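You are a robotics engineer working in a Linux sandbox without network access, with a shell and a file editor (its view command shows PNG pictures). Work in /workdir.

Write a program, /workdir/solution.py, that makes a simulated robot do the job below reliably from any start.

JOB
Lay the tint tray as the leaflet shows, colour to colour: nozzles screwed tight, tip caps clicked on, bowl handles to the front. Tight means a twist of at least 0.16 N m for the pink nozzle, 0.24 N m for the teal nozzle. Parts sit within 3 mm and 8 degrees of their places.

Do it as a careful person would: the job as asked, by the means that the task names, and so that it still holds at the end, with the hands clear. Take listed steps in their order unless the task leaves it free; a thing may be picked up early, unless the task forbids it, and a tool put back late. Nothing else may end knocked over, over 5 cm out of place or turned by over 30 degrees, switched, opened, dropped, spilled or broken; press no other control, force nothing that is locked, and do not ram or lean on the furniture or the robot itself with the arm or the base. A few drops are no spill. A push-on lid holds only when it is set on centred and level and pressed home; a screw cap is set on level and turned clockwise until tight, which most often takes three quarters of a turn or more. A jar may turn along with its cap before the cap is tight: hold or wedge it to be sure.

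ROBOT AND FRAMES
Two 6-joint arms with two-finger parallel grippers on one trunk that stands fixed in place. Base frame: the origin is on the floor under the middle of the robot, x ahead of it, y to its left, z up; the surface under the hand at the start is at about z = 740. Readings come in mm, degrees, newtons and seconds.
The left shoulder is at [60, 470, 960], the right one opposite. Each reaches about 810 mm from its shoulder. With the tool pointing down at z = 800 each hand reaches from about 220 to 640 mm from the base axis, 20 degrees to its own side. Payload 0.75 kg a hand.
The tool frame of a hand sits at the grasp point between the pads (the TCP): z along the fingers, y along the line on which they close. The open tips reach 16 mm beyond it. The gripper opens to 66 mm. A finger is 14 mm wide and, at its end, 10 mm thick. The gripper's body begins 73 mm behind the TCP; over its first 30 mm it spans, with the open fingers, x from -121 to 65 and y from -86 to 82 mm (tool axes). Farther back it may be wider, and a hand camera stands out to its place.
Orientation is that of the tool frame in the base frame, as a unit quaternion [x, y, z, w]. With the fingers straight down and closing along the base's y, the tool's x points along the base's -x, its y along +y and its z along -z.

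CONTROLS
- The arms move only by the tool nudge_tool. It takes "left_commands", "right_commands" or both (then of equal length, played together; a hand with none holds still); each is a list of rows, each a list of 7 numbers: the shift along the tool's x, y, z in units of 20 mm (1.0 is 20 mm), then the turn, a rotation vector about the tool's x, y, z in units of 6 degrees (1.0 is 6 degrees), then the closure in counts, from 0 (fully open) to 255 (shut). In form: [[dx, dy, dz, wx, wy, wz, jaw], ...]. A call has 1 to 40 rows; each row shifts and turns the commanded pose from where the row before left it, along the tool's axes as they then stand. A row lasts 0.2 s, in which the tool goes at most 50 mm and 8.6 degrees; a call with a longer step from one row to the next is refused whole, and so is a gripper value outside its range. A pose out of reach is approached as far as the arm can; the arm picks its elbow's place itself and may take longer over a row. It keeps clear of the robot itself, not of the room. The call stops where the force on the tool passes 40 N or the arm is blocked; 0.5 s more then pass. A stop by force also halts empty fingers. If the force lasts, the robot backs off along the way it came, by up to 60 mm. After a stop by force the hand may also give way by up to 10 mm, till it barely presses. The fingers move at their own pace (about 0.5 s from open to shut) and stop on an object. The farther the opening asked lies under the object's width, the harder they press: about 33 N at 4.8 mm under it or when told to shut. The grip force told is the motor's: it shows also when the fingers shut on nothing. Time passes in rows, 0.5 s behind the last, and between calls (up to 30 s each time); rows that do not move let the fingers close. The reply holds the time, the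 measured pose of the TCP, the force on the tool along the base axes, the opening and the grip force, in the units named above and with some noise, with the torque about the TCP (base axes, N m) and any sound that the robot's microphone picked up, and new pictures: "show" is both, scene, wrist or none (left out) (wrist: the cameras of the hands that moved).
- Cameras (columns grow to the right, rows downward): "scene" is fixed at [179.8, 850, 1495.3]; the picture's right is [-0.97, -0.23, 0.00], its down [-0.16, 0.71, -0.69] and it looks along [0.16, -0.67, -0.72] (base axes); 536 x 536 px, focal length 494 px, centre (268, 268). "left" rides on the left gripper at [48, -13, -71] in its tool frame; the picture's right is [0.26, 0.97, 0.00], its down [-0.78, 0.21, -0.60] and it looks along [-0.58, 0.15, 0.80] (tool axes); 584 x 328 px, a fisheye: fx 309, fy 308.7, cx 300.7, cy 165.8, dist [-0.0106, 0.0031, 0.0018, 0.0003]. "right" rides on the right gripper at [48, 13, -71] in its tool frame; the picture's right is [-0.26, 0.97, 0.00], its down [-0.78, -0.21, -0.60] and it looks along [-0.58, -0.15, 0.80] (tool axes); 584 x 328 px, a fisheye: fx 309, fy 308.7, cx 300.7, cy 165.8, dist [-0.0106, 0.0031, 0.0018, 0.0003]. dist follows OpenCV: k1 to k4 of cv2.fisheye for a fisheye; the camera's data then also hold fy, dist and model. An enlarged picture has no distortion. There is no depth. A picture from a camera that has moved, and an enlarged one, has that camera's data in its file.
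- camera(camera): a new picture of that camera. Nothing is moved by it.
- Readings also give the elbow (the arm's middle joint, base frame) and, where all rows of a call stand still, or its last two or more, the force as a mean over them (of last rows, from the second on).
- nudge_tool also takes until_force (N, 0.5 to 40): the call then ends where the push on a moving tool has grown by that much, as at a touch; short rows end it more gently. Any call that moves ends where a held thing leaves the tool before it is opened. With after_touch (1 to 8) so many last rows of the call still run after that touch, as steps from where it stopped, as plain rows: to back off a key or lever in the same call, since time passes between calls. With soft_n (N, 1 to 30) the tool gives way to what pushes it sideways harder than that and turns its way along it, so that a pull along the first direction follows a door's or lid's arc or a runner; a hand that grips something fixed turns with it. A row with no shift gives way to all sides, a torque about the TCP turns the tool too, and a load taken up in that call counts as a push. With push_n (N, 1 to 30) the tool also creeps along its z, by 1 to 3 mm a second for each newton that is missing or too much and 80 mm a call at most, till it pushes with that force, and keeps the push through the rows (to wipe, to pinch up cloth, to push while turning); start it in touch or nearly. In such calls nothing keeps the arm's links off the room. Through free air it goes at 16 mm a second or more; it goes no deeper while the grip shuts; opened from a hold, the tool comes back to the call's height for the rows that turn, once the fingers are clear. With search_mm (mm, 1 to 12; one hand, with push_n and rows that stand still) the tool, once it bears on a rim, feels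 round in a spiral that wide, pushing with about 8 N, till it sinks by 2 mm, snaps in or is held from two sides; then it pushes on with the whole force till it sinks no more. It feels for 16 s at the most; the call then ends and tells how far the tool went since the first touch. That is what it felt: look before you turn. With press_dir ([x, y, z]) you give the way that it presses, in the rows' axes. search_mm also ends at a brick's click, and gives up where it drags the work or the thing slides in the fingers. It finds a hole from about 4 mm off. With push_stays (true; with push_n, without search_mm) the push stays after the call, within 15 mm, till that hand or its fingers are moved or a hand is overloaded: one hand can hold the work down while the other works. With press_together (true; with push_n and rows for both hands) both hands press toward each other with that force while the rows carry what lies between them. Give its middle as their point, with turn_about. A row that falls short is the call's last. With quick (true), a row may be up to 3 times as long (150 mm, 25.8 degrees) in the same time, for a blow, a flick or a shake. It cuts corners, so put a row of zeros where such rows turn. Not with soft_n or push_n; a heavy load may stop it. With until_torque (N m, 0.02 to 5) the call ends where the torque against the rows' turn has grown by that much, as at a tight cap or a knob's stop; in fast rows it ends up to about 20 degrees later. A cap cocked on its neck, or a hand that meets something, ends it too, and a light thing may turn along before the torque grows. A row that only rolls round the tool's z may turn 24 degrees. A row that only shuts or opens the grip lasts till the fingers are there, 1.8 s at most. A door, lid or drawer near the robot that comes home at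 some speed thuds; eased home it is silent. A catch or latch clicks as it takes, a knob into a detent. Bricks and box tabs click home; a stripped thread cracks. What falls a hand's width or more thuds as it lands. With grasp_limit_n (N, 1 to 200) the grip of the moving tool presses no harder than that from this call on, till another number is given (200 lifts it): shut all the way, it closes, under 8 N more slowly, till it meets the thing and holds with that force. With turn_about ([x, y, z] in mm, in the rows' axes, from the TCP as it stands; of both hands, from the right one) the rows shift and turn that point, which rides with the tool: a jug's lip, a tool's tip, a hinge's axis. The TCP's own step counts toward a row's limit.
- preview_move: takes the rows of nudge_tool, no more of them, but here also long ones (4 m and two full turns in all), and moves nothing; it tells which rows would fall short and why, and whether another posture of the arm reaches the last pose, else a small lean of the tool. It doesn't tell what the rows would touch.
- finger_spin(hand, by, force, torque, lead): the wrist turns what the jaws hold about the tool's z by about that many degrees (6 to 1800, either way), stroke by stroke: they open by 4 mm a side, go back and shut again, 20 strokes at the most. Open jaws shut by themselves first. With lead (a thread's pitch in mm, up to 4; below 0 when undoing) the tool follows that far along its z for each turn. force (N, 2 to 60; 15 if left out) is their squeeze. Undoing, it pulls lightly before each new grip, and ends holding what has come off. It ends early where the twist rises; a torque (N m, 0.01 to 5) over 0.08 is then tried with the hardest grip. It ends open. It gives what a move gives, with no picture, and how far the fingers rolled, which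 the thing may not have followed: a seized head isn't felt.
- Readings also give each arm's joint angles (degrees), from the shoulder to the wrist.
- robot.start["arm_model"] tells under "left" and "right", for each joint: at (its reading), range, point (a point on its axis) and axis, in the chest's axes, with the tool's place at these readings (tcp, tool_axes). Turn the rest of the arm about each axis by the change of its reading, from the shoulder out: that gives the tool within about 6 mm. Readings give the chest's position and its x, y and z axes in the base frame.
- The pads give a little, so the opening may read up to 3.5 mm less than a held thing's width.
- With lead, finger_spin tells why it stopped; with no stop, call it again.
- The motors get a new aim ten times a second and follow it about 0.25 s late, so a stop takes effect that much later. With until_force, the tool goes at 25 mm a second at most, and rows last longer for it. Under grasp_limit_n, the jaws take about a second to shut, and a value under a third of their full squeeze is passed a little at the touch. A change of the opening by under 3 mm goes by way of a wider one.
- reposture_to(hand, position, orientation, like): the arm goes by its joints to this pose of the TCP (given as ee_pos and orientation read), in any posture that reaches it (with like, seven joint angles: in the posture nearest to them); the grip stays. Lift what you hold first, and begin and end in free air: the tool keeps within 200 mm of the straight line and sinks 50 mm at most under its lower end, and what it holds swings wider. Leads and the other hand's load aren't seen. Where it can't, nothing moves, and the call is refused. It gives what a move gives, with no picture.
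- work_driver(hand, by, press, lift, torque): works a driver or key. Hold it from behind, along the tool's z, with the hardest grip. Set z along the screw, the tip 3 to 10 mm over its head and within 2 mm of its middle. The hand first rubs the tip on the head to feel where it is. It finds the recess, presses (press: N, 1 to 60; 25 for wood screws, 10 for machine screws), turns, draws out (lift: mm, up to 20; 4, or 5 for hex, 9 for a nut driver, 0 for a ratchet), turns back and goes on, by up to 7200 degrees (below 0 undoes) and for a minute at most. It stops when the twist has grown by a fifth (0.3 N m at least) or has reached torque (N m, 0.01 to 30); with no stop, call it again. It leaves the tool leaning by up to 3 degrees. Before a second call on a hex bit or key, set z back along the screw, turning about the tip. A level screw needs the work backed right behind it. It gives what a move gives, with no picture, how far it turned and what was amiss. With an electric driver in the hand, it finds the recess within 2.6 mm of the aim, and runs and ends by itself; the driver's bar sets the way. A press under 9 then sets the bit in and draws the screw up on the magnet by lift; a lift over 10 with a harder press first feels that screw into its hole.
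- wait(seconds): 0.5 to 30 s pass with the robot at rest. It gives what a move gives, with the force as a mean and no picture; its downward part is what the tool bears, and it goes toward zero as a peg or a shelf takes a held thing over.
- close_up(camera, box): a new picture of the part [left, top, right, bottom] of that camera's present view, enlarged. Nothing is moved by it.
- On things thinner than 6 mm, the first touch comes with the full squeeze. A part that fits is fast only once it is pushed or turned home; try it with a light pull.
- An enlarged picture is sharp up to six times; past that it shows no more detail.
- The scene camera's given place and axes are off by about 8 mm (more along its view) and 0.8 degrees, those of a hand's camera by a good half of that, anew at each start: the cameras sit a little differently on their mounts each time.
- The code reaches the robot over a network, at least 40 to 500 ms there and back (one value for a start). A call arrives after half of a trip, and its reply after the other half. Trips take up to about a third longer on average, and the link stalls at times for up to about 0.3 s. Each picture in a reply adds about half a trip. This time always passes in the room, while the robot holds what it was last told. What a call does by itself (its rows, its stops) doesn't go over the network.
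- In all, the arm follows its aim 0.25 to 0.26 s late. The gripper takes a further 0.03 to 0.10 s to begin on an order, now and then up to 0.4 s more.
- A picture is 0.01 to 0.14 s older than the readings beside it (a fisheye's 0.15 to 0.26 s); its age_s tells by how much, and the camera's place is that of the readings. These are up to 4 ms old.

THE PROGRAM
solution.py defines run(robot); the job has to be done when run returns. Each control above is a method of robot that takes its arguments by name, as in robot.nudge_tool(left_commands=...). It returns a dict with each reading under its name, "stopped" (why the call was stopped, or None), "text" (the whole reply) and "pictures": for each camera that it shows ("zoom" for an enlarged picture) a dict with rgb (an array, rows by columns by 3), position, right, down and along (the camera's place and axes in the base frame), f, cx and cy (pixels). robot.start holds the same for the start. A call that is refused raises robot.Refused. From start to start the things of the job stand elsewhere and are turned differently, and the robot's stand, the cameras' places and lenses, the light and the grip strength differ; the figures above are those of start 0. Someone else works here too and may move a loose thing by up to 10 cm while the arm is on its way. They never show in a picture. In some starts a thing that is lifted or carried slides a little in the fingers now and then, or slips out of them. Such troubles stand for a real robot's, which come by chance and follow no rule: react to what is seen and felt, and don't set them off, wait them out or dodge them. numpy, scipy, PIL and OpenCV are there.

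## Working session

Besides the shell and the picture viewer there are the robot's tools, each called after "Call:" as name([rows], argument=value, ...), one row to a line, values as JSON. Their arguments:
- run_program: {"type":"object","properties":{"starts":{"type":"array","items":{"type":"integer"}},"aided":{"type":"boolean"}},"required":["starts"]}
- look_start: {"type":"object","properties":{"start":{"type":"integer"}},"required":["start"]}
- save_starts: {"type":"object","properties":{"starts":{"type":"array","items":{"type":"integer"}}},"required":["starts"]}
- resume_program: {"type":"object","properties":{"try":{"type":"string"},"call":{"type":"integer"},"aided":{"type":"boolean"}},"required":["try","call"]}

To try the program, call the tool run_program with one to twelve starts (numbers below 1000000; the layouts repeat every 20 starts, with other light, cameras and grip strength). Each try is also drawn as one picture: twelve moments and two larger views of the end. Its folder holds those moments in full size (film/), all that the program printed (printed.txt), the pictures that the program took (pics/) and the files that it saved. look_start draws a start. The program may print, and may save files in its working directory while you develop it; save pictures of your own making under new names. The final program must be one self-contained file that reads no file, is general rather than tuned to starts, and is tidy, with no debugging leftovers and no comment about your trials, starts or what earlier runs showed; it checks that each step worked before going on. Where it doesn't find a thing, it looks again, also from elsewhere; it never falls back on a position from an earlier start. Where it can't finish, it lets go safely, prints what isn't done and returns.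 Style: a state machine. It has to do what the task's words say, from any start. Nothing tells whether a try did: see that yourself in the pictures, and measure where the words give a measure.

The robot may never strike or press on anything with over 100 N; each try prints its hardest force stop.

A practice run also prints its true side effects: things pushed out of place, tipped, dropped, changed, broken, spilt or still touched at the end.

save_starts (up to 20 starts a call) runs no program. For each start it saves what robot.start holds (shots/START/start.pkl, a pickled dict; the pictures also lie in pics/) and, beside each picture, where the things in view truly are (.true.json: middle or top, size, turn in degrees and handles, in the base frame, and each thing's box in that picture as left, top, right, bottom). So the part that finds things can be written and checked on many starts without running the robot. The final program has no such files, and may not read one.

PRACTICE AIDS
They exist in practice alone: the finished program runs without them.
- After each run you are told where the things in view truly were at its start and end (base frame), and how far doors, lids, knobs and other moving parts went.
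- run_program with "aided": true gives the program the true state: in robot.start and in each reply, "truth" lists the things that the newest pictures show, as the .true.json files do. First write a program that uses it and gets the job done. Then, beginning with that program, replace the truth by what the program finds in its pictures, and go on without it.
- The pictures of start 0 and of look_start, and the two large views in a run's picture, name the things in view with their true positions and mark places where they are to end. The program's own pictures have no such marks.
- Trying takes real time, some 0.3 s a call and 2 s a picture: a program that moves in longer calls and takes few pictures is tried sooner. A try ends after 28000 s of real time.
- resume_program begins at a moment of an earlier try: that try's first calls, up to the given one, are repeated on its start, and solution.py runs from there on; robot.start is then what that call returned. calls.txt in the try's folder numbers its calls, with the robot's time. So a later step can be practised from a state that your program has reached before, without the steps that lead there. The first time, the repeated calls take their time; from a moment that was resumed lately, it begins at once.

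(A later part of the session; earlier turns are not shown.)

```bash
cd /workdir; cat src/a_geom.py src/b_view.py
```

```text
"""Lays the tint tray: bottles, nozzles, tip caps, tubes, brushes and bowls, in the leaflet's order.

Units are mm, degrees and newtons; poses are 4 x 4 matrices in the base frame.
"""
import collections
import contextlib
import dataclasses
import functools
import itertools

import cv2
import numpy as np
from scipy.ndimage import gaussian_filter1d, maximum_filter1d, median_filter
from scipy.optimize import least_squares
from scipy.spatial import ConvexHull, cKDTree
from scipy.spatial.distance import cdist
from scipy.spatial.transform import Rotation

# ---------------------------------------------------------------- geometry

UP = np.array([0.0, 0.0, 1.0])


def norm(v):
    return float(np.linalg.norm(v))


def unit(v):
    return np.asarray(v, float) / max(norm(v), 1e-9)


def wrap(angle):
    return (angle + 180.0) % 360.0 - 180.0


def angle_between(a, b):
    return float(np.degrees(np.arccos(np.clip(unit(a) @ unit(b), -1.0, 1.0))))


def frame(rotation=None, place=(0, 0, 0)):
    pose = np.eye(4)
    if rotation is not None:
        pose[:3, :3] = rotation
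    pose[:3, 3] = place
    return pose


def shift(x=0.0, y=0.0, z=0.0):
    return frame(None, (x, y, z))


def turn(x=0.0, y=0.0, z=0.0):
    """The pose of a turn, given as a rotation vector."""
    return frame(cv2.Rodrigues(np.radians([float(x), float(y), float(z)]))[0])


def turn_of(pose):
    return np.degrees(Rotation.from_matrix(pose[:3, :3]).as_rotvec())


def invert(pose):
    return frame(pose[:3, :3].T, -pose[:3, :3].T @ pose[:3, 3])


def carry(pose, points):
    return np.asarray(points, float) @ pose[:3, :3].T + pose[:3, 3]


def step(x):
    """The pose of three shifts and three turns."""
    return shift(*x[:3]) @ turn(*x[3:6])


def step_of(pose):
    return np.r_[pose[:3, 3], turn_of(pose)]


def blend(a, b, t):
    return a @ step(step_of(invert(a) @ b) * t)


def heading(v):
    return float(np.degrees(np.arctan2(v[1], v[0])))


def squared_up(rotation):
    u, _, vt = np.linalg.svd(rotation)
    return u @ vt


# ---------------------------------------------------------------- the arms' kinematics

SHOULDER = {"left": np.array([60.0, 470.0, 960.0]), "right": np.array([60.0, -470.0, 960.0])}
UPPER_ARM = np.array([59.55, 0.0, 300.0])
FOREARM = 300.0
HAND = 199.7
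JOINT_LOW = np.array([-150.0, -95.0, 18.0, -160.0, 8.0, -168.0])
JOINT_HIGH = np.array([150.0, 68.0, 160.0, 160.0, 120.0, 168.0])


def _about_z(angle):
    c, s = np.cos(np.radians(angle)), np.sin(np.radians(angle))
    return np.array([[c, -s, 0.0], [s, c, 0.0], [0.0, 0.0, 1.0]])


def _about_y(angle):
    c, s = np.cos(np.radians(angle)), np.sin(np.radians(angle))
    return np.array([[c, 0.0, s], [0.0, 1.0, 0.0], [-s, 0.0, c]])


def links(side, q):
    """The elbow, the wrist and the tool's pose at the joint angles q."""
    waist = _about_z(q[0])
    elbow = SHOULDER[side] + waist @ _about_y(q[1]) @ UPPER_ARM
    forearm = waist @ _about_y(q[1] + q[2])
    wrist = elbow + FOREARM * forearm[:, 2]
    tool = forearm @ _about_z(-q[3]) @ _about_y(q[4]) @ _about_z(-q[5])
    return elbow, wrist, frame(tool, wrist + HAND * tool[:, 2])


def forward(side, q):
    return links(side, q)[2]


def postures_for(side, poses):
    """The joint angles, elbow up, that give these poses of the tool; not numbers beyond the arm's reach."""
    x, y, z = np.moveaxis(poses[..., :3, 3] - HAND * poses[..., :3, 2] - SHOULDER[side], -1, 0)
    upper, crook = norm(UPPER_ARM), np.arctan2(UPPER_ARM[0], UPPER_ARM[2])
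    cosine = (x * x + y * y + z * z - upper ** 2 - FOREARM ** 2) / (2 * upper * FOREARM)
    bend = np.arccos(np.where(np.abs(cosine) < 1, cosine, np.nan))
    waist, lean = np.arctan2(y, x), np.arctan2(np.hypot(x, y), z) - np.arctan2(FOREARM * np.sin(bend), upper + FOREARM * cosine)
    ahead, left, up = np.moveaxis(poses[..., :3, :3], (-2, -1), (0, 1))
    ahead, left = np.cos(waist) * ahead + np.sin(waist) * left, np.cos(waist) * left - np.sin(waist) * ahead
    ahead, along = np.cos(lean + bend) * ahead - np.sin(lean + bend) * up, np.sin(lean + bend) * ahead + np.cos(lean + bend) * up
    hand = [-np.arctan2(left[2], ahead[2]), np.arctan2(np.hypot(left[2], ahead[2]), along[2]), -np.arctan2(along[1], -along[0])]
    return np.degrees(np.stack([waist, lean - crook, bend + crook] + hand, axis=-1))


def within_range(q, slack=0.0):
    """Whether postures are well inside the joints' ranges and away from singular ones."""
    return ((q > JOINT_LOW - slack) & (q < JOINT_HIGH + slack)).all(axis=-1)


def posture(side, pose, slack=0.0):
    q = postures_for(side, pose)
    return q if within_range(q, slack) else None


def jacobian(side, q):
    """The tool's shift (mm) and turn (degrees), in base axes, for one degree of each joint."""
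    pose = forward(side, q)
    columns = []
    for change in np.eye(6) * 0.01:
        moved = forward(side, q + change)
        spin = moved[:3, :3] @ pose[:3, :3].T
        columns.append(np.r_[moved[:3, 3] - pose[:3, 3], np.degrees([spin[2, 1], spin[0, 2], spin[1, 0]])] / 0.01)
    return np.array(columns).T


def pointing(place, yaw, lean=0.0):
    """The tool pointing down, leaning by `lean` toward the heading `yaw`, its camera behind."""
    return shift(*place) @ turn(z=yaw) @ turn(y=180.0 - lean)


# ---------------------------------------------------------------- pictures and outlines

PINK, TEAL, DARK, PLAIN = 1, -1, 2, 0


def camera_pose(picture):
    axes = np.c_[picture["right"], picture["down"], picture["along"]]
    return frame(squared_up(axes), picture["position"])


class View:
    """A picture and the pose of the camera that took it."""

    def __init__(self, picture, pose=None):
        self.given = camera_pose(picture)
        self.pose = self.given if pose is None else pose
        self.focal = np.array([picture["f"], picture.get("fy", picture["f"])], float)
        self.centre = np.array([picture["cx"], picture["cy"]], float)
        self.dist = picture["dist"] if picture.get("model") == "fisheye" else None
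        self.doubt, self.fingers = 0.7, []
        self.rgb = picture["rgb"]
        self.size = np.array(self.rgb.shape[1::-1], float)
        colour = self.rgb.astype(np.float32)
        self.redness = colour[..., 0] - colour[..., 1]
        self.whiteness = np.ascontiguousarray(colour.min(axis=2))
        wooden = colour[..., 1] - colour[..., 2] > 0.25 * np.abs(self.redness)
        self.hue = self.redness / (np.maximum(colour[..., 0], colour[..., 1]) + 12.0) * ~wooden
        self.tint = np.clip((self.hue - 0.20) / 0.10, 0, 1) - np.clip((-self.hue - 0.30) / 0.12, 0, 1)

    def mask(self, colour):
        """Where the picture shows this colour: its clear patches and their paler seams."""
        clear = (self.hue * colour > {PINK: 0.32, TEAL: 0.42}[colour]).astype(np.uint8)
        seamed = cv2.dilate(clear, np.ones((5, 5), np.uint8)) * (self.hue * colour > {PINK: 0.18, TEAL: 0.26}[colour])
        return cv2.morphologyEx(seamed, cv2.MORPH_CLOSE, np.ones((5, 5), np.uint8))

    def pixels(self, local):
        """The pixels of points that are given in the camera's own axes."""
        if self.dist is None:
            return self.centre + self.focal * local[..., :2] / np.maximum(local[..., 2:], 1e-3)
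        radius = np.hypot(local[..., 0], local[..., 1]) + 1e-9
        angle = np.arctan2(radius, local[..., 2])
        bent = angle * np.polyval(np.r_[self.dist[::-1], 1.0], angle ** 2)
        return self.centre + self.focal * local[..., :2] * (bent / radius)[..., None]

    def project(self, points):
        return self.pixels(carry(invert(self.pose), points))

    def on_level(self, pixels, height):
        """The points at this height that an undistorted picture shows at these pixels."""
        flat = (np.atleast_2d(pixels) - self.centre) / self.focal
        rays = np.c_[flat, np.ones(len(flat))] @ self.pose[:3, :3].T
        return self.pose[:3, 3] + rays * ((height - self.pose[2, 3]) / np.minimum(rays[:, 2], -1e-3))[:, None]

    def inside(self, pixels, margin=3.0):
        return ((pixels > margin) & (pixels < self.size - margin)).all(axis=-1)

    def scale_at(self, point):
        """Pixels to the mm at this point."""
        return self.focal[0] / max(norm(point - self.pose[:3, 3]), 40.0)

    def box_around(self, points, span):
        """The part of the picture that shows these points, at least `span` wide where they are."""
        pixels = np.clip(self.project(points), 0, self.size)
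        low, high = pixels.min(axis=0), pixels.max(axis=0)
        half = np.minimum(max((high - low).max() + 16, span * self.scale_at(np.mean(points, axis=0))), self.size) / 2
        middle = np.clip((low + high) / 2, half, self.size - half)
        return [int(v) for v in np.r_[middle - half, middle + half]]


def sample(image, pixels):
    grid = (pixels - 0.5).astype(np.float32)
    return cv2.remap(image, grid[..., 0], grid[..., 1], cv2.INTER_LINEAR, borderMode=cv2.BORDER_REPLICATE)


def depth_inside(polygon, pixels):
    """How far the pixels lie inside a convex polygon; below zero outside."""
    edge = np.roll(polygon, -1, axis=0) - polygon
    normal = np.c_[edge[:, 1], -edge[:, 0]] / (np.linalg.norm(edge, axis=1)[:, None] + 1e-9)
    return ((polygon * normal).sum(axis=1) - pixels @ normal.T).min(axis=1)


class Patch:
    """A convex piece of a thing as one view shows it, with the rims of its bore, if it has one."""

    def __init__(self, view, pose, piece, slack):
        self.piece, self.colour, self.slack = piece, piece.colour, slack
        self.to_piece = invert(pose)
        eye = carry(self.to_piece, view.pose[:3, 3])
        self.front = piece.faces[piece.faces @ np.r_[eye, 1.0] > 0]
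        self.loops = [self._loop(view, invert(view.pose) @ pose, points) for points in [piece.points] + piece.bore]
        self.low, self.high = self.loops[0][1].min(axis=0), self.loops[0][1].max(axis=0)

    @staticmethod
    def _loop(view, to_camera, points):
        pixels = view.pixels(carry(to_camera, points))
        order = cv2.convexHull(pixels.astype(np.float32), returnPoints=False).ravel()
        return points[order], pixels[order]

    @staticmethod
    def _rounded(edge, way):
        """The outline's direction at one end of each edge, where slight bends stand for an arc."""
        beside = np.roll(edge, way, axis=0)
        slight = (edge * beside).sum(axis=1) > 0.8 * np.linalg.norm(edge, axis=1) * np.linalg.norm(beside, axis=1)
        tangent = edge + beside * slight[:, None] + 1e-9
        return tangent / np.linalg.norm(tangent, axis=1)[:, None]

    def covers(self, pixels, margin):
        """Which pixels it fills, or misses by less than the margin."""
        filled = ((pixels > self.low - margin) & (pixels < self.high + margin)).all(axis=1)
        if filled.any():
            filled &= depth_inside(self.loops[0][1], pixels) > -margin
            if len(self.loops) > 1:
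                filled &= ~np.all([depth_inside(rim, pixels) > margin for _, rim in self.loops[1:]], axis=0)
        return filled

    def behind(self, points):
        """Which of these points of the room it cannot hide, since it lies behind them."""
        return (carry(self.to_piece, points) @ self.front[:, :3].T + self.front[:, 3] > -0.3).any(axis=1)

    def hides(self, points, pixels):
        hidden = self.covers(pixels, self.slack)
        if len(self.loops) > 1:
            hidden &= depth_inside(self.loops[-1][1], pixels) < self.slack
        return hidden & ~self.behind(points) if hidden.any() else hidden

    def border(self, spacing):
        """Points along the outline: in the thing's frame, as pixels, and their outward normals."""
        found = []
        for k, (points, pixels) in enumerate(self.loops):
            edge = np.roll(pixels, -1, axis=0) - pixels
            length = np.linalg.norm(edge, axis=1) + 1e-9
            run = np.r_[0.0, np.cumsum(length)]
            count = int(np.clip(run[-1] / spacing, 16, 160))
            at = (np.arange(count) + 0.5) * run[-1] / count
            i = np.searchsorted(run, at) - 1
            t = ((at - run[i]) / length[i])[:, None]
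            spot = pixels[i] + edge[i] * t
            tangent = self._rounded(edge, 1)[i] * (1 - t) + self._rounded(edge, -1)[i] * t
            normal = np.c_[tangent[:, 1], -tangent[:, 0]] / np.linalg.norm(tangent, axis=1)[:, None] * (-1 if k else 1)
            keep = np.ones(count, bool)
            for m, (_, rim) in enumerate(self.loops):
                if k and m and m != k:
                    keep &= depth_inside(rim, spot) > 1.0
            point = points[i] * (1 - t) + np.roll(points, -1, axis=0)[i] * t
            found.append((point[keep], spot[keep], normal[keep]))
        return [np.concatenate(column) for column in zip(*found)]


def patches(view, pose, pieces, slack=0.0):
    """The pieces that lie in front of the camera and in its picture."""
    ahead = invert(view.pose)[2] @ pose
    found = [Patch(view, pose, piece, slack) for piece in pieces if (piece.points @ ahead[:3] + ahead[3]).max() > 5]
    return [patch for patch in found if (patch.high > 0).all() and (patch.low < view.size).all()]


def outline(view, pose, pieces, others=(), spacing=6.0):
    """The visible colour borders of a thing: its points, their pixels, their normals and colours."""
    own = patches(view, pose, pieces)
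    found = [(np.zeros((0, 3)), np.zeros((0, 2)), np.zeros((0, 2)), np.zeros(0))]
    for patch in own:
        point, spot, normal = patch.border(spacing)
        colour, place = np.full(len(point), patch.colour), carry(pose, point)
        rest = [other for other in own if other is not patch]
        if patch.colour == PLAIN:
            for other in rest:
                if other.colour in (PINK, TEAL):
                    joint = other.piece.distance(point) < 0.2
                    colour[joint & other.covers(spot + 2.0 * normal, -1.0) & other.behind(place)] = other.colour
            normal = -normal
        elif patch.colour != DARK and not patch.piece.bore:
            inward = patch.piece.points.mean(axis=0) - point
            place = carry(pose, point + 1.2 * inward / np.linalg.norm(inward, axis=1)[:, None])
        keep = view.inside(spot) & (colour != PLAIN)
        for other in rest + list(others):
            if not keep.any():
                break
            if other.colour == patch.colour != PLAIN:
                keep &= ~other.covers(spot + 2.0 * normal, other.slack + 0.5)
            keep &= ~other.hides(place, spot - 2.0 * normal)
        found.append((point[keep], spot[keep], normal[keep], colour[keep]))
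    return [np.concatenate(column) for column in zip(*found)]


def find_edges(view, spot, normal, colour, reach):
    """How far along each normal the picture's colour border lies, and whether there is one."""
    offsets = np.arange(-reach - 3.0, reach + 4.0)
    pixels = spot[:, None] + normal[:, None] * offsets[None, :, None]
    dark = (colour == DARK)[:, None]
    profile = np.where(dark, -sample(view.whiteness, pixels), sample(view.redness, pixels) * colour[:, None])
    fall = -gaussian_filter1d(profile, 1.0, axis=1, order=1)[:, 2:-2]
    inner, outer, offsets = profile[:, 1:-5], profile[:, 5:-1], offsets[2:-2]
    peak = (fall[:, 1:-1] >= fall[:, :-2]) & (fall[:, 1:-1] > fall[:, 2:])
    peak &= np.where(dark, inner > 0.9 * outer, (inner > 12) & (outer < 0.55 * inner + 2))
    merit = np.where(peak, np.minimum(fall[:, 1:-1], 15) * np.exp(-0.5 * (offsets[1:-1] / (0.8 * reach)) ** 2), 0)
    k, rows = merit.argmax(axis=1) + 1, np.arange(len(spot))
    before, top, after = fall[rows, k - 1], fall[rows, k], fall[rows, k + 1]
    offset = offsets[k] + 0.5 * (before - after) / np.minimum(before - 2 * top + after, -1e-6)
    return offset, (merit.max(axis=1) > 2) & view.inside(spot + normal * offset[:, None])


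class Fit:
    """A thing's pose, fitted to its outline in one or more views.

    `spread` is how far each of the pose's three shifts and three turns, in the axes of `about`,
    is expected to be off; a zero holds it fast. Each view may be off by its own `doubt` besides,
    and the colours may bleed a little over their borders.
    """

    def __init__(self, views, pieces, pose, spread, about, reaches, others=None, start=None):
        self.views, self.pieces = views, pieces
        self.others = others or [()] * len(views)
        self.about, self.rest = about, invert(about) @ pose
        doubts = [view.doubt if len(views) > 1 else 0.0 for view in views]
        self.prior = 1.0 / np.maximum(np.r_[spread, np.repeat(doubts, 3), 0.2], 1e-4) ** 2
        self.x = np.zeros(len(self.prior)) if start is None else start.x
        self.information = np.zeros((len(self.x), len(self.x)))
        self.found, self.expected = np.zeros(len(views), int), np.zeros(len(views), int)
        for reach in reaches:
            self._round(reach)
        self.pose = self.about @ step(self.x[:6]) @ self.rest
        self.count = int(self.found.sum())
        self.support = self.count / max(self.expected.sum(), 1)
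        self.good = self.count >= 10 and self.support >= 0.4
        self.denied = self.expected.sum() >= 16 and self.support < 0.3

    def seen_in(self, k, change=0.0):
        """The pose as view k alone has it."""
        return self.about @ step(self.x[:6] + np.r_[self.x[6 + 3 * k:9 + 3 * k], 0, 0, 0] + change) @ self.rest

    def doubt_at(self, point):
        """How unsure the place of this point of the thing is."""
        slope = np.c_[np.eye(3), np.radians(np.cross(np.eye(3), carry(self.rest, point)).T)]
        return float(np.sqrt(np.trace(slope @ np.linalg.inv(self.information + np.diag(self.prior))[:6, :6] @ slope.T)))

    def _round(self, reach):
        error, slope, source = np.zeros(0), np.zeros((0, len(self.x))), np.zeros(0, int)
        for k, (view, others) in enumerate(zip(self.views, self.others)):
            point, spot, normal, colour = outline(view, self.seen_in(k), self.pieces, others)
            self.expected[k] = len(point)
            if len(point):
                offset, good = find_edges(view, spot, normal, colour, reach)
                here, *near = [(view.project(carry(self.seen_in(k, change), point[good])) * normal[good]).sum(axis=1)
                               for change in np.r_[np.zeros((1, 6)), np.eye(6) * 0.01]]
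                rows = np.zeros((good.sum(), len(self.x)))
                rows[:, :6] = (np.array(near) - here).T / 0.01
                rows[:, 6 + 3 * k:9 + 3 * k] = rows[:, :3]
                rows[:, -1] = view.scale_at(self.about[:3, 3])
                error = np.r_[error, rows[:, -1] * self.x[-1] - offset[good]]
                slope, source = np.r_[slope, rows], np.r_[source, [k] * len(rows)]
        scale, change = max(0.7, reach / 4.0), np.zeros(len(self.x))
        for _ in range(4):
            weight = 0.25 / (scale ** 2 + (error + slope @ change) ** 2)
            self.information = slope.T @ (slope * weight[:, None])
            change = -np.linalg.solve(self.information + np.diag(self.prior), slope.T @ (weight * error) + self.prior * self.x)
        self.x = self.x + change
        self.found = np.bincount(source[np.abs(error + slope @ change) < 1.6].astype(int), minlength=len(self.views))


def match_roughly(view, pose, pieces, reach):
    """The pose that slides, turns and scales a thing's outline onto its colours in the picture."""
    point, spot, normal, colour = outline(view, pose, pieces, spacing=12.0)
    if len(point) < 12:
        return pose
    tint = np.pad(cv2.GaussianBlur(view.tint, (0, 0), 2), 1)
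    across, down = (grid.ravel() for grid in np.meshgrid(*[np.arange(-reach, reach + 1, 3)] * 2))

    def tint_at(pixels):
        rows = np.clip(pixels[:, 1:] + down + 1, 0, tint.shape[0] - 1).astype(int)
        return tint[rows, np.clip(pixels[:, :1] + across + 1, 0, tint.shape[1] - 1).astype(int)]

    best, target, middle = -1.0, spot, spot.mean(axis=0)
    for roll in (-6, -3, 0, 3, 6):
        for size in (0.94, 1.0, 1.06):
            moved = middle + (spot - middle) @ turn(z=roll)[:2, :2].T * size
            merit = (colour[:, None] * (tint_at(moved - 3 * normal) - tint_at(moved + 4 * normal))).mean(axis=0)
            k = merit.argmax()
            if merit[k] > best:
                best, target = merit[k], moved + [across[k], down[k]]

    def placed(x):
        return view.pose @ step(x) @ invert(view.pose) @ pose

    def misses(x):
        return np.r_[(view.project(carry(placed(x), point)) - target).ravel() / 10, x[:3] / 6, x[3:] / 4]

    return placed(least_squares(misses, np.zeros(6)).x)
```

```bash
cd /workdir; cat src/c_shapes.py src/d_parts.py src/e_room.py
```

```text
# ---------------------------------------------------------------- shapes

TABLE = 740.0
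FLOOR = 7.2
FINGERTIP = 16.5


def ring(radius, z, x=0.0, y=0.0, across=None):
    angle = np.arange(32) * 2 * np.pi / 32
    return np.c_[x + radius * np.cos(angle), y + (across or radius) * np.sin(angle), np.full(32, z)]


def oblong(xs, ys, z):
    return np.array([[xs[0], ys[0], z], [xs[1], ys[0], z], [xs[1], ys[1], z], [xs[0], ys[1], z]], float)


def dotted(line, spacing):
    """Points at most `spacing` apart along a line through the given points."""
    run = np.r_[0.0, np.cumsum(np.linalg.norm(np.diff(line, axis=0), axis=1) + 1e-9)]
    at = np.linspace(0, run[-1], int(run[-1] / spacing) + 2)
    return np.stack([np.interp(at, run, column) for column in line.T], axis=1)


class Piece:
    """A convex piece of one colour, spanned by a stack of sections; `bore` holds the rims of a hole through it."""

    def __init__(self, colour, *sections, bore=()):
        self.colour, self.sections, self.bore = colour, sections, list(bore)
        self.points = np.concatenate(sections)
        self.faces = self._faces()

    def skin(self, spacing):
        """Points all over its walls."""
        loops = [self.sections[0]]
        for low, high in zip(self.sections, self.sections[1:]):
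            count = int(np.linalg.norm(high - low, axis=1).max() / spacing) + 1
            loops += [low + (high - low) * (i + 1) / count for i in range(count)]
        return np.concatenate([dotted(np.r_[loop, loop[:1]], spacing)[1:] for loop in loops])

    def distance(self, points):
        return (points @ self.faces[:, :3].T + self.faces[:, 3]).max(axis=1)

    def _faces(self):
        """The planes of a plain solid round it: normals and offsets."""
        middle = self.points.mean(axis=0)
        few = np.concatenate([section[::max(1, len(section) // 8)] for section in self.sections])
        normals = np.unique(ConvexHull(few - middle).equations[:, :3].round(2), axis=0)
        return np.c_[normals, -(self.points @ normals.T).max(axis=0)]


def turned(colour, *profile):
    return Piece(colour, *[ring(radius, z) for radius, z in profile])


def block(colour, xs, ys, zs):
    return Piece(colour, oblong(xs, ys, zs[0]), oblong(xs, ys, zs[1]))


def bottle_shape(colour):
    return [turned(PLAIN, (20.5, 0), (22, 2), (22, 66)), turned(colour, (22.1, 66), (22.1, 87)),
            turned(PLAIN, (22.1, 87), (11.5, 100)), turned(PLAIN, (11.5, 100), (11.5, 114)),
            turned(DARK, (8.45, 113.9), (8.45, 114))]


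def nozzle_shape(colour):
    return [turned(colour, (15.45, 0), (15.45, 16.9), (14.7, 17.9)), turned(colour, (11, 17.9), (5.9, 31)),
            turned(colour, (5.9, 31), (5.65, 38)), turned(PLAIN, (2.8, 38), (2.8, 46), (1.3, 50))]


def cap_shape(colour):
    return [turned(colour, (6.05, 0), (6.05, 17), (5.2, 18))]


def tube_shape(colour):
    def section(z):
        t = (z - 24) / 96
        return ring(12.2 - 10.7 * t, z, across=12.2 + 6.6 * t)

    return [turned(PLAIN, (8, 0), (9, 1), (9, 20)), Piece(PLAIN, ring(9, 20), section(24), section(38)),
            Piece(colour, section(38), section(111)), Piece(PLAIN, section(111), section(120))]


def brush_shape(colour):
    def section(half, z):
        return oblong((-3, 3), (-half, half), z)

    radius = 3.35 if colour == PINK else 3.15
    return [turned(colour, (1, 0), (radius, 12), (radius, 107)), Piece(colour, section(3.9, 107), section(7.8, 133.7)),
            Piece(colour, section(7.8, 133.7), section(19.7, 150.8), section(19.7, 164.3)),
            block(PLAIN, (-2, 2), (-19, 19), (164.3, 190))]


def bowl_shape(colour):
    return [turned(colour, (35.5, 0), (35.5, 13)), turned(colour, (35.5, 13), (45.6, 27), (50.5, 40), (53.9, 51.6)),
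            block(colour, (53, 81.2), (-11.2, 11.2), (44.4, 51))]


def rest_shape():
    return [block(PLAIN, (-45, 45), (y - 5, y + 5), (0, 10)) for y in (-40, 40)] + [block(PLAIN, (-6, 6), (-35, 35), (0, 4))]


def hand_shape(side, gap):
    pieces = []
    for way in (-1, 1):
        levels = [((-22, 20), 7, 28, -70), ((-31, 28), 6, 29, -42), ((-24, 18), 4, 24, -22), ((-1.5, 9), 0, 3, FINGERTIP)]
        pieces.append(Piece(PLAIN, *[oblong(xs, way * (gap / 2 + np.array([inner, outer])), z) for xs, inner, outer, z in levels]))
    camera = 13 if side == "right" else -13
    return pieces + [block(PLAIN, (-30, 30), (-86, 86), (-100, -68)), block(PLAIN, (-38, 36), (-32, 32), (-220, -100)),
                     block(PLAIN, (30, 66), (camera - 14, camera + 14), (-89, -62)),
                     Piece(PLAIN, oblong((-66, -38), (-26, 26), -137), oblong((-121, -38), (-26, 26), -112),
                           oblong((-109, -100), (-26, 26), -88))]


#                     x, y of the pink one, outer radius, bore, mouth, height
SOCKETS = {"bottle": (62.0, 36.0, 26.9, 23.0, 24.8, 32.2),
           "tube": (66.0, 92.0, 13.4, 9.55, 11.55, 25.3),
           "brush": (60.0, 140.0, 8.9, 4.05, 6.0, 52.0),
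           "bowl": (-38.0, 80.0, 41.1, 37.1, 38.85, 18.2)}


def tray_shape():
    pieces = []
    for x, y, outer, bore, mouth, top in SOCKETS.values():
        for colour in (PINK, TEAL):
            rims = [ring(radius, z, x, y * colour) for radius, z in ((bore, FLOOR), (bore, top - 3), (mouth, top))]
            pieces.append(Piece(colour, ring(outer, FLOOR, x, y * colour), ring(outer, top, x, y * colour), bore=rims))
    return pieces


TRAY_RIM = ([block(PLAIN, (x - 3, x + 3), (-165, 165), (0, 15)) for x in (-97, 97)]
            + [block(PLAIN, (-100, 100), (y - 3, y + 3), (0, 15)) for y in (-162, 162)])
NOZZLE_SEAT = 100.0
CAP_SEAT = 38.0


# ---------------------------------------------------------------- the parts and the ways to hold them

OPEN = 66.0
ALL_ROUND = tuple(range(0, 360, 15))
EITHER_WAY = (0, 180)


class Grip:
    """A way to hold a part: the tool's pose in the part's frame, to be turned about its axis by one of `angles`."""

    def __init__(self, pose, width, angles, cost, room=16.0):
        self.pose, self.width, self.angles, self.cost = pose, width, angles, cost
        self.opening = min(OPEN, width + room)


def grips_across(height, past, width, leans, angles=ALL_ROUND, cost=0.0, pad=4.0, room=16.0):
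    """Grips across the part's axis at this height, the tips reaching `past` it and coming with so much `room`.

    A lean of 0 is from the top; above 0 the camera is on the side of the part's foot.
    """
    return [Grip(pointing((0, 0, height), 0, lean) @ shift(-pad, 0, past - FINGERTIP), width, angles,
                 cost + min(abs(lean), 90) / 90, room) for lean in leans]


def rim_grips():
    wall = shift(51.0, 0, 42.5)
    return [Grip(wall @ turn(y=tilt) @ pointing((0, 0, 0), yaw, lean) @ shift(-0.5, 0, -8), 3.0, ALL_ROUND[3:-2], abs(lean) / 60)
            for tilt in (16,) for yaw in (90, -90) for lean in (-15, 0, 15, 30)]


def lying(height, pitch=0.0, at=0.0):
    """The pose of a part on its side, head along x, with the point `at` on its axis `height` over the ground."""
    return shift(z=height) @ turn(y=90 + pitch) @ shift(z=-at)


@dataclasses.dataclass(eq=False)
class Kind:
    """What the pink and the teal part of one kind share."""

    name: str
    shape: object
    grips: list
    period: int  # the least turn about its axis after which it is the same
    spin: float  # its turn in its place
    sink: float  # how deep it goes into or onto its place
    play: float  # by how much it may miss its place and still go in
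    rests: list  # the poses in which it stays on level ground
    perch: object = None  # the pose in which it lies across a bowl's ring


UPRIGHT = np.eye(4)
SIDELONG = (55, 65, 75, 90, 105, 120, 135, -60, -75, -90, -105, -120, -135)
ASKEW = (0, 15, 165)
ROLLED = (0, 10, 20, 30, 40, 140, 150, 160, 170)
BOTTLE = Kind("bottle", bottle_shape,
              grips_across(72, 11, 44, (0, 15, 30, 45) + SIDELONG) + grips_across(72, 11, 44, (-15,), cost=0.6)
              + grips_across(107, 7, 23, (45, 55, 60, 65, 70, 75, 80, -60, -75), (0, 5, 10), 2.0),
              15, 0, 25, 2.5, [UPRIGHT, lying(22, at=60)])
NOZZLE = Kind("nozzle", nozzle_shape,
              grips_across(10.5, 8, 31, (-15, 0, 15, 30), pad=2.5) + grips_across(11.5, 6, 31, (40, 50), cost=0.3)
              + grips_across(9, 7, 31, SIDELONG, cost=0.6),
              15, 0, 14, 1.0, [UPRIGHT, lying(15.5, at=15), lying(15.5, 23, at=17)])
CAP = Kind("tip cap", cap_shape,
           grips_across(11, 7, 12, (-15, 0, 15, 30, 40, 50)) + grips_across(9, 5, 12, (135, 150, 165), cost=0.6)
           + grips_across(10, 3.5, 12, (65, 75, 90, 105, 120, -60, -75, -90, -120), cost=0.6)
           + grips_across(10, 2.0, 12, (55, 65, 80, 100, 125, 135, -55, -65, -80, -100, -125, -135), cost=1.8, room=10),
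           15, 0, 12, 1.5, [UPRIGHT, lying(6, at=9), shift(z=18) @ turn(x=180)])
TUBE = Kind("tube", tube_shape,
            grips_across(52, 7, 28, SIDELONG, EITHER_WAY, 0.1) + grips_across(66, 6, 30, SIDELONG[:4], EITHER_WAY, 0.2)
            + grips_across(45, 3.5, 27, SIDELONG, ASKEW, 0.7) + grips_across(98, 10, 34, (0, 15, 30, 45), EITHER_WAY)
            + grips_across(11, 4, 18, (60, 75, 90, 105, 120, -60, -75, -90, -105, -120), cost=1.0)
            + grips_across(11, 2.5, 18, (60, 70, 80, 90, 105, 120, -60, -75, -90, -105, -120), cost=1.8, room=11)
            + grips_across(45, 2.5, 27, SIDELONG, ROLLED[::2] + (30, 150), 1.8, room=11),
            180, 90, 18, 1.8, [lying(10.3, 5, at=60)], lying(8.6, 6.4, at=60))
BRUSH = Kind("brush", brush_shape,
             grips_across(96, 6.5, 6.7, SIDELONG[:7], cost=0.6) + grips_across(96, 6.5, 6.7, SIDELONG[7:])
             + grips_across(96, 6.5, 6.7, (-50,), (0, 15, 30, 150, 165))
             + grips_across(157, 8, 39, (0, 15, 30), EITHER_WAY) + grips_across(157, 4, 39, (40, 50, -45, -55), EITHER_WAY, 0.3)
             + grips_across(120, 6.5, 11.5, SIDELONG[:7], EITHER_WAY, 0.9) + grips_across(120, 6.5, 11.5, SIDELONG[7:], EITHER_WAY, 0.3)
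             + grips_across(96, 1.8, 6.7, (60, 75, 90, -60, -75), EITHER_WAY, 1.3)
             + grips_across(96, 4, 6.7, (60, 70, 80, 90, -50, -60, -70), ROLLED, 1.5, room=11)
             + grips_across(40, 6.5, 6.7, SIDELONG, ASKEW, 1.0),
             180, 0, 45, 2.0, [lying(13.5, at=107), lying(3.4, at=107)], lying(3.4, at=107))
BOWL = Kind("bowl", bowl_shape, rim_grips(), 360, 180, 11, 2.5, [UPRIGHT])
ROUND = (BOTTLE, NOZZLE, CAP)
LEAFLET = (BOTTLE, NOZZLE, CAP, TUBE, BRUSH, BOWL)


class Thing:
    """A thing and where it is believed to be; `grip` is its pose in the frame of the tool that holds it.

    It is `seated` in a socket or on a part, `fast` once screwed tight or clicked on, `propped` where it
    lies on an edge. `penalties` count against the grips that have failed on it, `balks` against the one
    it is held in.
    """

    def __init__(self, name, pieces, kind=None, colour=PLAIN):
        self.name, self.pieces, self.kind, self.colour = name, pieces, kind, colour
        self.skin = np.concatenate([piece.skin(5.0) for piece in pieces])
        self.middle = (self.skin.min(axis=0) + self.skin.max(axis=0)) / 2
        self.pose = self.grip = None
        self.former_poses = []
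        self.seated = self.fast = self.propped = self.done = False
        self.penalties = collections.Counter()
        self.balks = 0

    def points(self, pose=None):
        return carry(self.pose if pose is None else pose, self.skin)

    def centre(self):
        return carry(self.pose, self.middle)


# ---------------------------------------------------------------- the room, and keeping clear of it

BACK_OFF = 45.0


class Solids:
    """Convex pieces, each grown by its margin, for quick tests against many points."""

    def __init__(self, pieces, margins, pose=np.eye(4)):
        faces = [piece.faces @ invert(pose) - [0, 0, 0, margin] for piece, margin in zip(pieces, margins)]
        self.starts = np.cumsum([0] + [len(some) for some in faces[:-1]])
        self.faces = np.concatenate(faces).astype(np.float32)
        skins = [np.r_[piece.skin(24.0), piece.points[::max(1, len(piece.points) // 16)]] for piece in pieces]
        self.points = carry(pose, np.concatenate(skins))
        self.margins = np.repeat(margins, [len(skin) for skin in skins])

    def distance(self, points):
        if not len(points):
            return 99.0
        return float(np.maximum.reduceat(self.faces[:, :3] @ points.T.astype(np.float32) + self.faces[:, 3:], self.starts).min())


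@functools.lru_cache(maxsize=None)
def hand_solids(side, gap):
    return Solids(hand_shape(side, gap), [0.0, 0.0, 4.0, 4.0, 4.0, 4.0])


UPPER_BALLS = np.array([[0, 0, 0, 0, 0, 0, 0, 0, 28, 59.5], [60, 100, 140, 175, 210, 240, 270, 296, 300, 300],
                        [55, 40, 30, 30, 30, 30, 32, 40, 50, 53]])
FORE_BALLS = np.array([[0.1, 0.17, 0.22, 0.27, 0.32, 0.37, 0.42, 0.48, 0.55, 0.63, 0.72, 0.81, 0.9, 1.0],
                       [46, 30, 26, 26, 26, 26, 26, 29, 31, 35, 37, 38, 38, 38]])
BALL_RADII = np.r_[UPPER_BALLS[2], FORE_BALLS[1]]


def arm_balls(side, q):
    """The tool's pose, and the centres of balls that fill the upper arm and the forearm."""
    elbow, wrist, pose = links(side, q)
    upper = SHOULDER[side] + UPPER_BALLS[:2].T @ (_about_z(q[0]) @ _about_y(q[1]))[:, ::2].T
    return pose, np.r_[upper, elbow + np.outer(FORE_BALLS[0], wrist - elbow)]


class Room:
    """The furniture, the things on the table and the arms."""

    def __init__(self):
        self.tray = Thing("tray", tray_shape() + TRAY_RIM)
        self.rest = Thing("brush rest", rest_shape())
        self.parts = [Thing("%s %s" % (name, kind.name), kind.shape(colour), kind, colour)
                      for kind in LEAFLET for name, colour in (("pink", PINK), ("teal", TEAL))]
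        self.corner = None
        self.arms = []

    def part(self, kind, colour):
        return next(part for part in self.parts if part.kind is kind and part.colour == colour)

    def things(self):
        return [thing for thing in [self.tray, self.rest] + self.parts if thing.pose is not None]

    def base_of(self, part):
        """The thing that carries the part once it is in its place."""
        below = {NOZZLE: BOTTLE, CAP: NOZZLE}.get(part.kind)
        return self.part(below, part.colour) if below else self.tray

    def seat_of(self, part, base=None):
        """The part's pose in its place, but for its spin."""
        base = self.base_of(part).pose if base is None else base
        if part.kind.name in SOCKETS:
            x, y = SOCKETS[part.kind.name][:2]
            return base @ shift(x, y * part.colour, FLOOR)
        return base @ shift(z=NOZZLE_SEAT if part.kind is NOZZLE else CAP_SEAT)

    def move(self, thing, pose):
        """Gives a thing a new believed pose; the parts that sit in or on it go along."""
        for part in self.parts:
            if part.seated and self.base_of(part) is thing:
                self.move(part, pose @ invert(thing.pose) @ part.pose)
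        thing.pose = pose

    def forget(self, thing):
        """Drops what is known of a part's place, and of those on it."""
        for part in self.parts:
            if part.seated and self.base_of(part) is thing:
                self.forget(part)
        thing.pose = thing.grip = None
        thing.seated = thing.propped = thing.done = False

    def spin_error(self, part):
        """By how much a seated part is turned from how it should stand."""
        spin, period = heading((invert(self.tray.pose) @ part.pose)[:3, 0]) - part.kind.spin, part.kind.period
        return 0.0 if part.kind in ROUND else (spin + period / 2) % period - period / 2

    def place_rest(self):
        """Takes the brush rest to lie under those brushes that lie raised over the table."""
        brushes = [part.pose for part in self.parts if part.kind is BRUSH and part.pose is not None and 9 < part.centre()[2] - TABLE < 18]
        middle = np.mean([carry(pose, [0, 0, 107]) for pose in brushes], axis=0) if brushes else None
        if brushes and (self.rest.pose is None or norm(middle - self.rest.centre()) > 45 / len(brushes) ** 2):
            self.rest.pose = shift(*middle[:2], TABLE) @ turn(z=heading(brushes[0][:3, 2]) + 90)

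    def ground(self, place):
        """The height of the table, or of the tray's floor, at this place."""
        x, y, _ = carry(invert(self.tray.pose), place)
        return TABLE + FLOOR * (abs(x) < 100 and abs(y) < 165)

    def on_table(self, place):
        return (place[:2] > self.corner - 15).all() and (place[:2] < self.tray.pose[:2, 3] + [420, 520]).all()

    def boxes(self):
        """The furniture as boxes: the way into each one's frame, and its half sizes."""
        def box(*span):
            return shift(*-np.mean(span, axis=1)), np.ptp(span, axis=1) / 2

        boxes = [box((-300, 172), (-640, 640), (820, 882)), box((150, 1000), (-1000, 2000), (600, TABLE))]
        if self.corner is not None:
            x, y = self.corner
            boxes += [box((x + 85, x + 430), (y - 900, y - 37), (0, 1345)), box((x + 68, x + 430), (y - 900, y - 20), (1295, 1345))]
        if self.tray.pose is not None:
            x, y = self.tray.pose[:2, 3]
            behind = [thing.points()[:, 0].max() + 10 for thing in self.things() if thing.grip is None]
            leaflet = shift(max(behind + [x + 245]), y + 325, TABLE) @ turn(y=34) @ shift(50, 0, 165)
            boxes += [(invert(leaflet), np.array([50, 600, 165])), (invert(self.tray.pose), np.array([100, 165, FLOOR]))]
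        return boxes

    def space(self, arm, without=(), alone=False):
        return Space(self, arm, without, alone)


class Space:
    """The room as it stands now, as one arm has to reckon with it."""

    def __init__(self, room, arm, without, alone):
        self.side = arm.side
        standing = [thing.points() for thing in room.things() if thing.grip is None and thing not in without]
        self.cloud = np.concatenate(standing + [np.zeros((1, 3))])
        boxes = room.boxes()
        self.turns = np.concatenate([into[:3, :3] for into, _ in boxes])
        self.shifts = np.concatenate([into[:3, 3] for into, _ in boxes])[:, None]
        self.halves = np.concatenate([half for _, half in boxes])[:, None]
        other = next(one for one in room.arms if one is not arm)
        pose, centres = arm_balls(other.side, other.home if alone else other.q)
        hand = carry(pose, hand_solids(other.side, OPEN).points[::4])
        self.other, self.other_radii = np.r_[centres, hand], np.r_[BALL_RADII, np.full(len(hand), 15.0)] + 28.0

    def off_furniture(self, points):
        beyond = (np.abs(self.turns @ points.T + self.shifts) - self.halves).reshape(-1, 3, len(points))
        return (np.sqrt((np.maximum(beyond, 0) ** 2).sum(axis=1)) + np.minimum(beyond.max(axis=1), 0)).min(axis=0)

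    def clearance(self, q, gap, load=None):
        """How far the arm, and the solids `load` in its hand, keep from everything, beyond their margins."""
        pose, centres = arm_balls(self.side, q)
        least, radii, limb = 99.0, BALL_RADII, len(BALL_RADII)
        for solids in [hand_solids(self.side, float(round(gap)))] + ([load] if load else []):
            points = carry(pose, solids.points)
            centres, radii = np.r_[centres, points], np.r_[radii, solids.margins]
            near = ((self.cloud > points.min(axis=0) - 30) & (self.cloud < points.max(axis=0) + 30)).all(axis=1)
            least = min(least, solids.distance(carry(invert(pose), self.cloud[near])))
        least = min(least, (self.off_furniture(centres) - radii).min())
        if least < -2.0:
            return least
        low = np.flatnonzero(centres[:limb, 2] < TABLE + 260)
        if len(low):
            least = min(least, (cdist(centres[low], self.cloud[::4]).min(axis=1) - radii[low]).min() - 6.0)
        few = np.r_[0:limb, limb:len(centres):4]
        return min(least, (cdist(centres[few], self.other) - radii[few, None] - self.other_radii).min())
```

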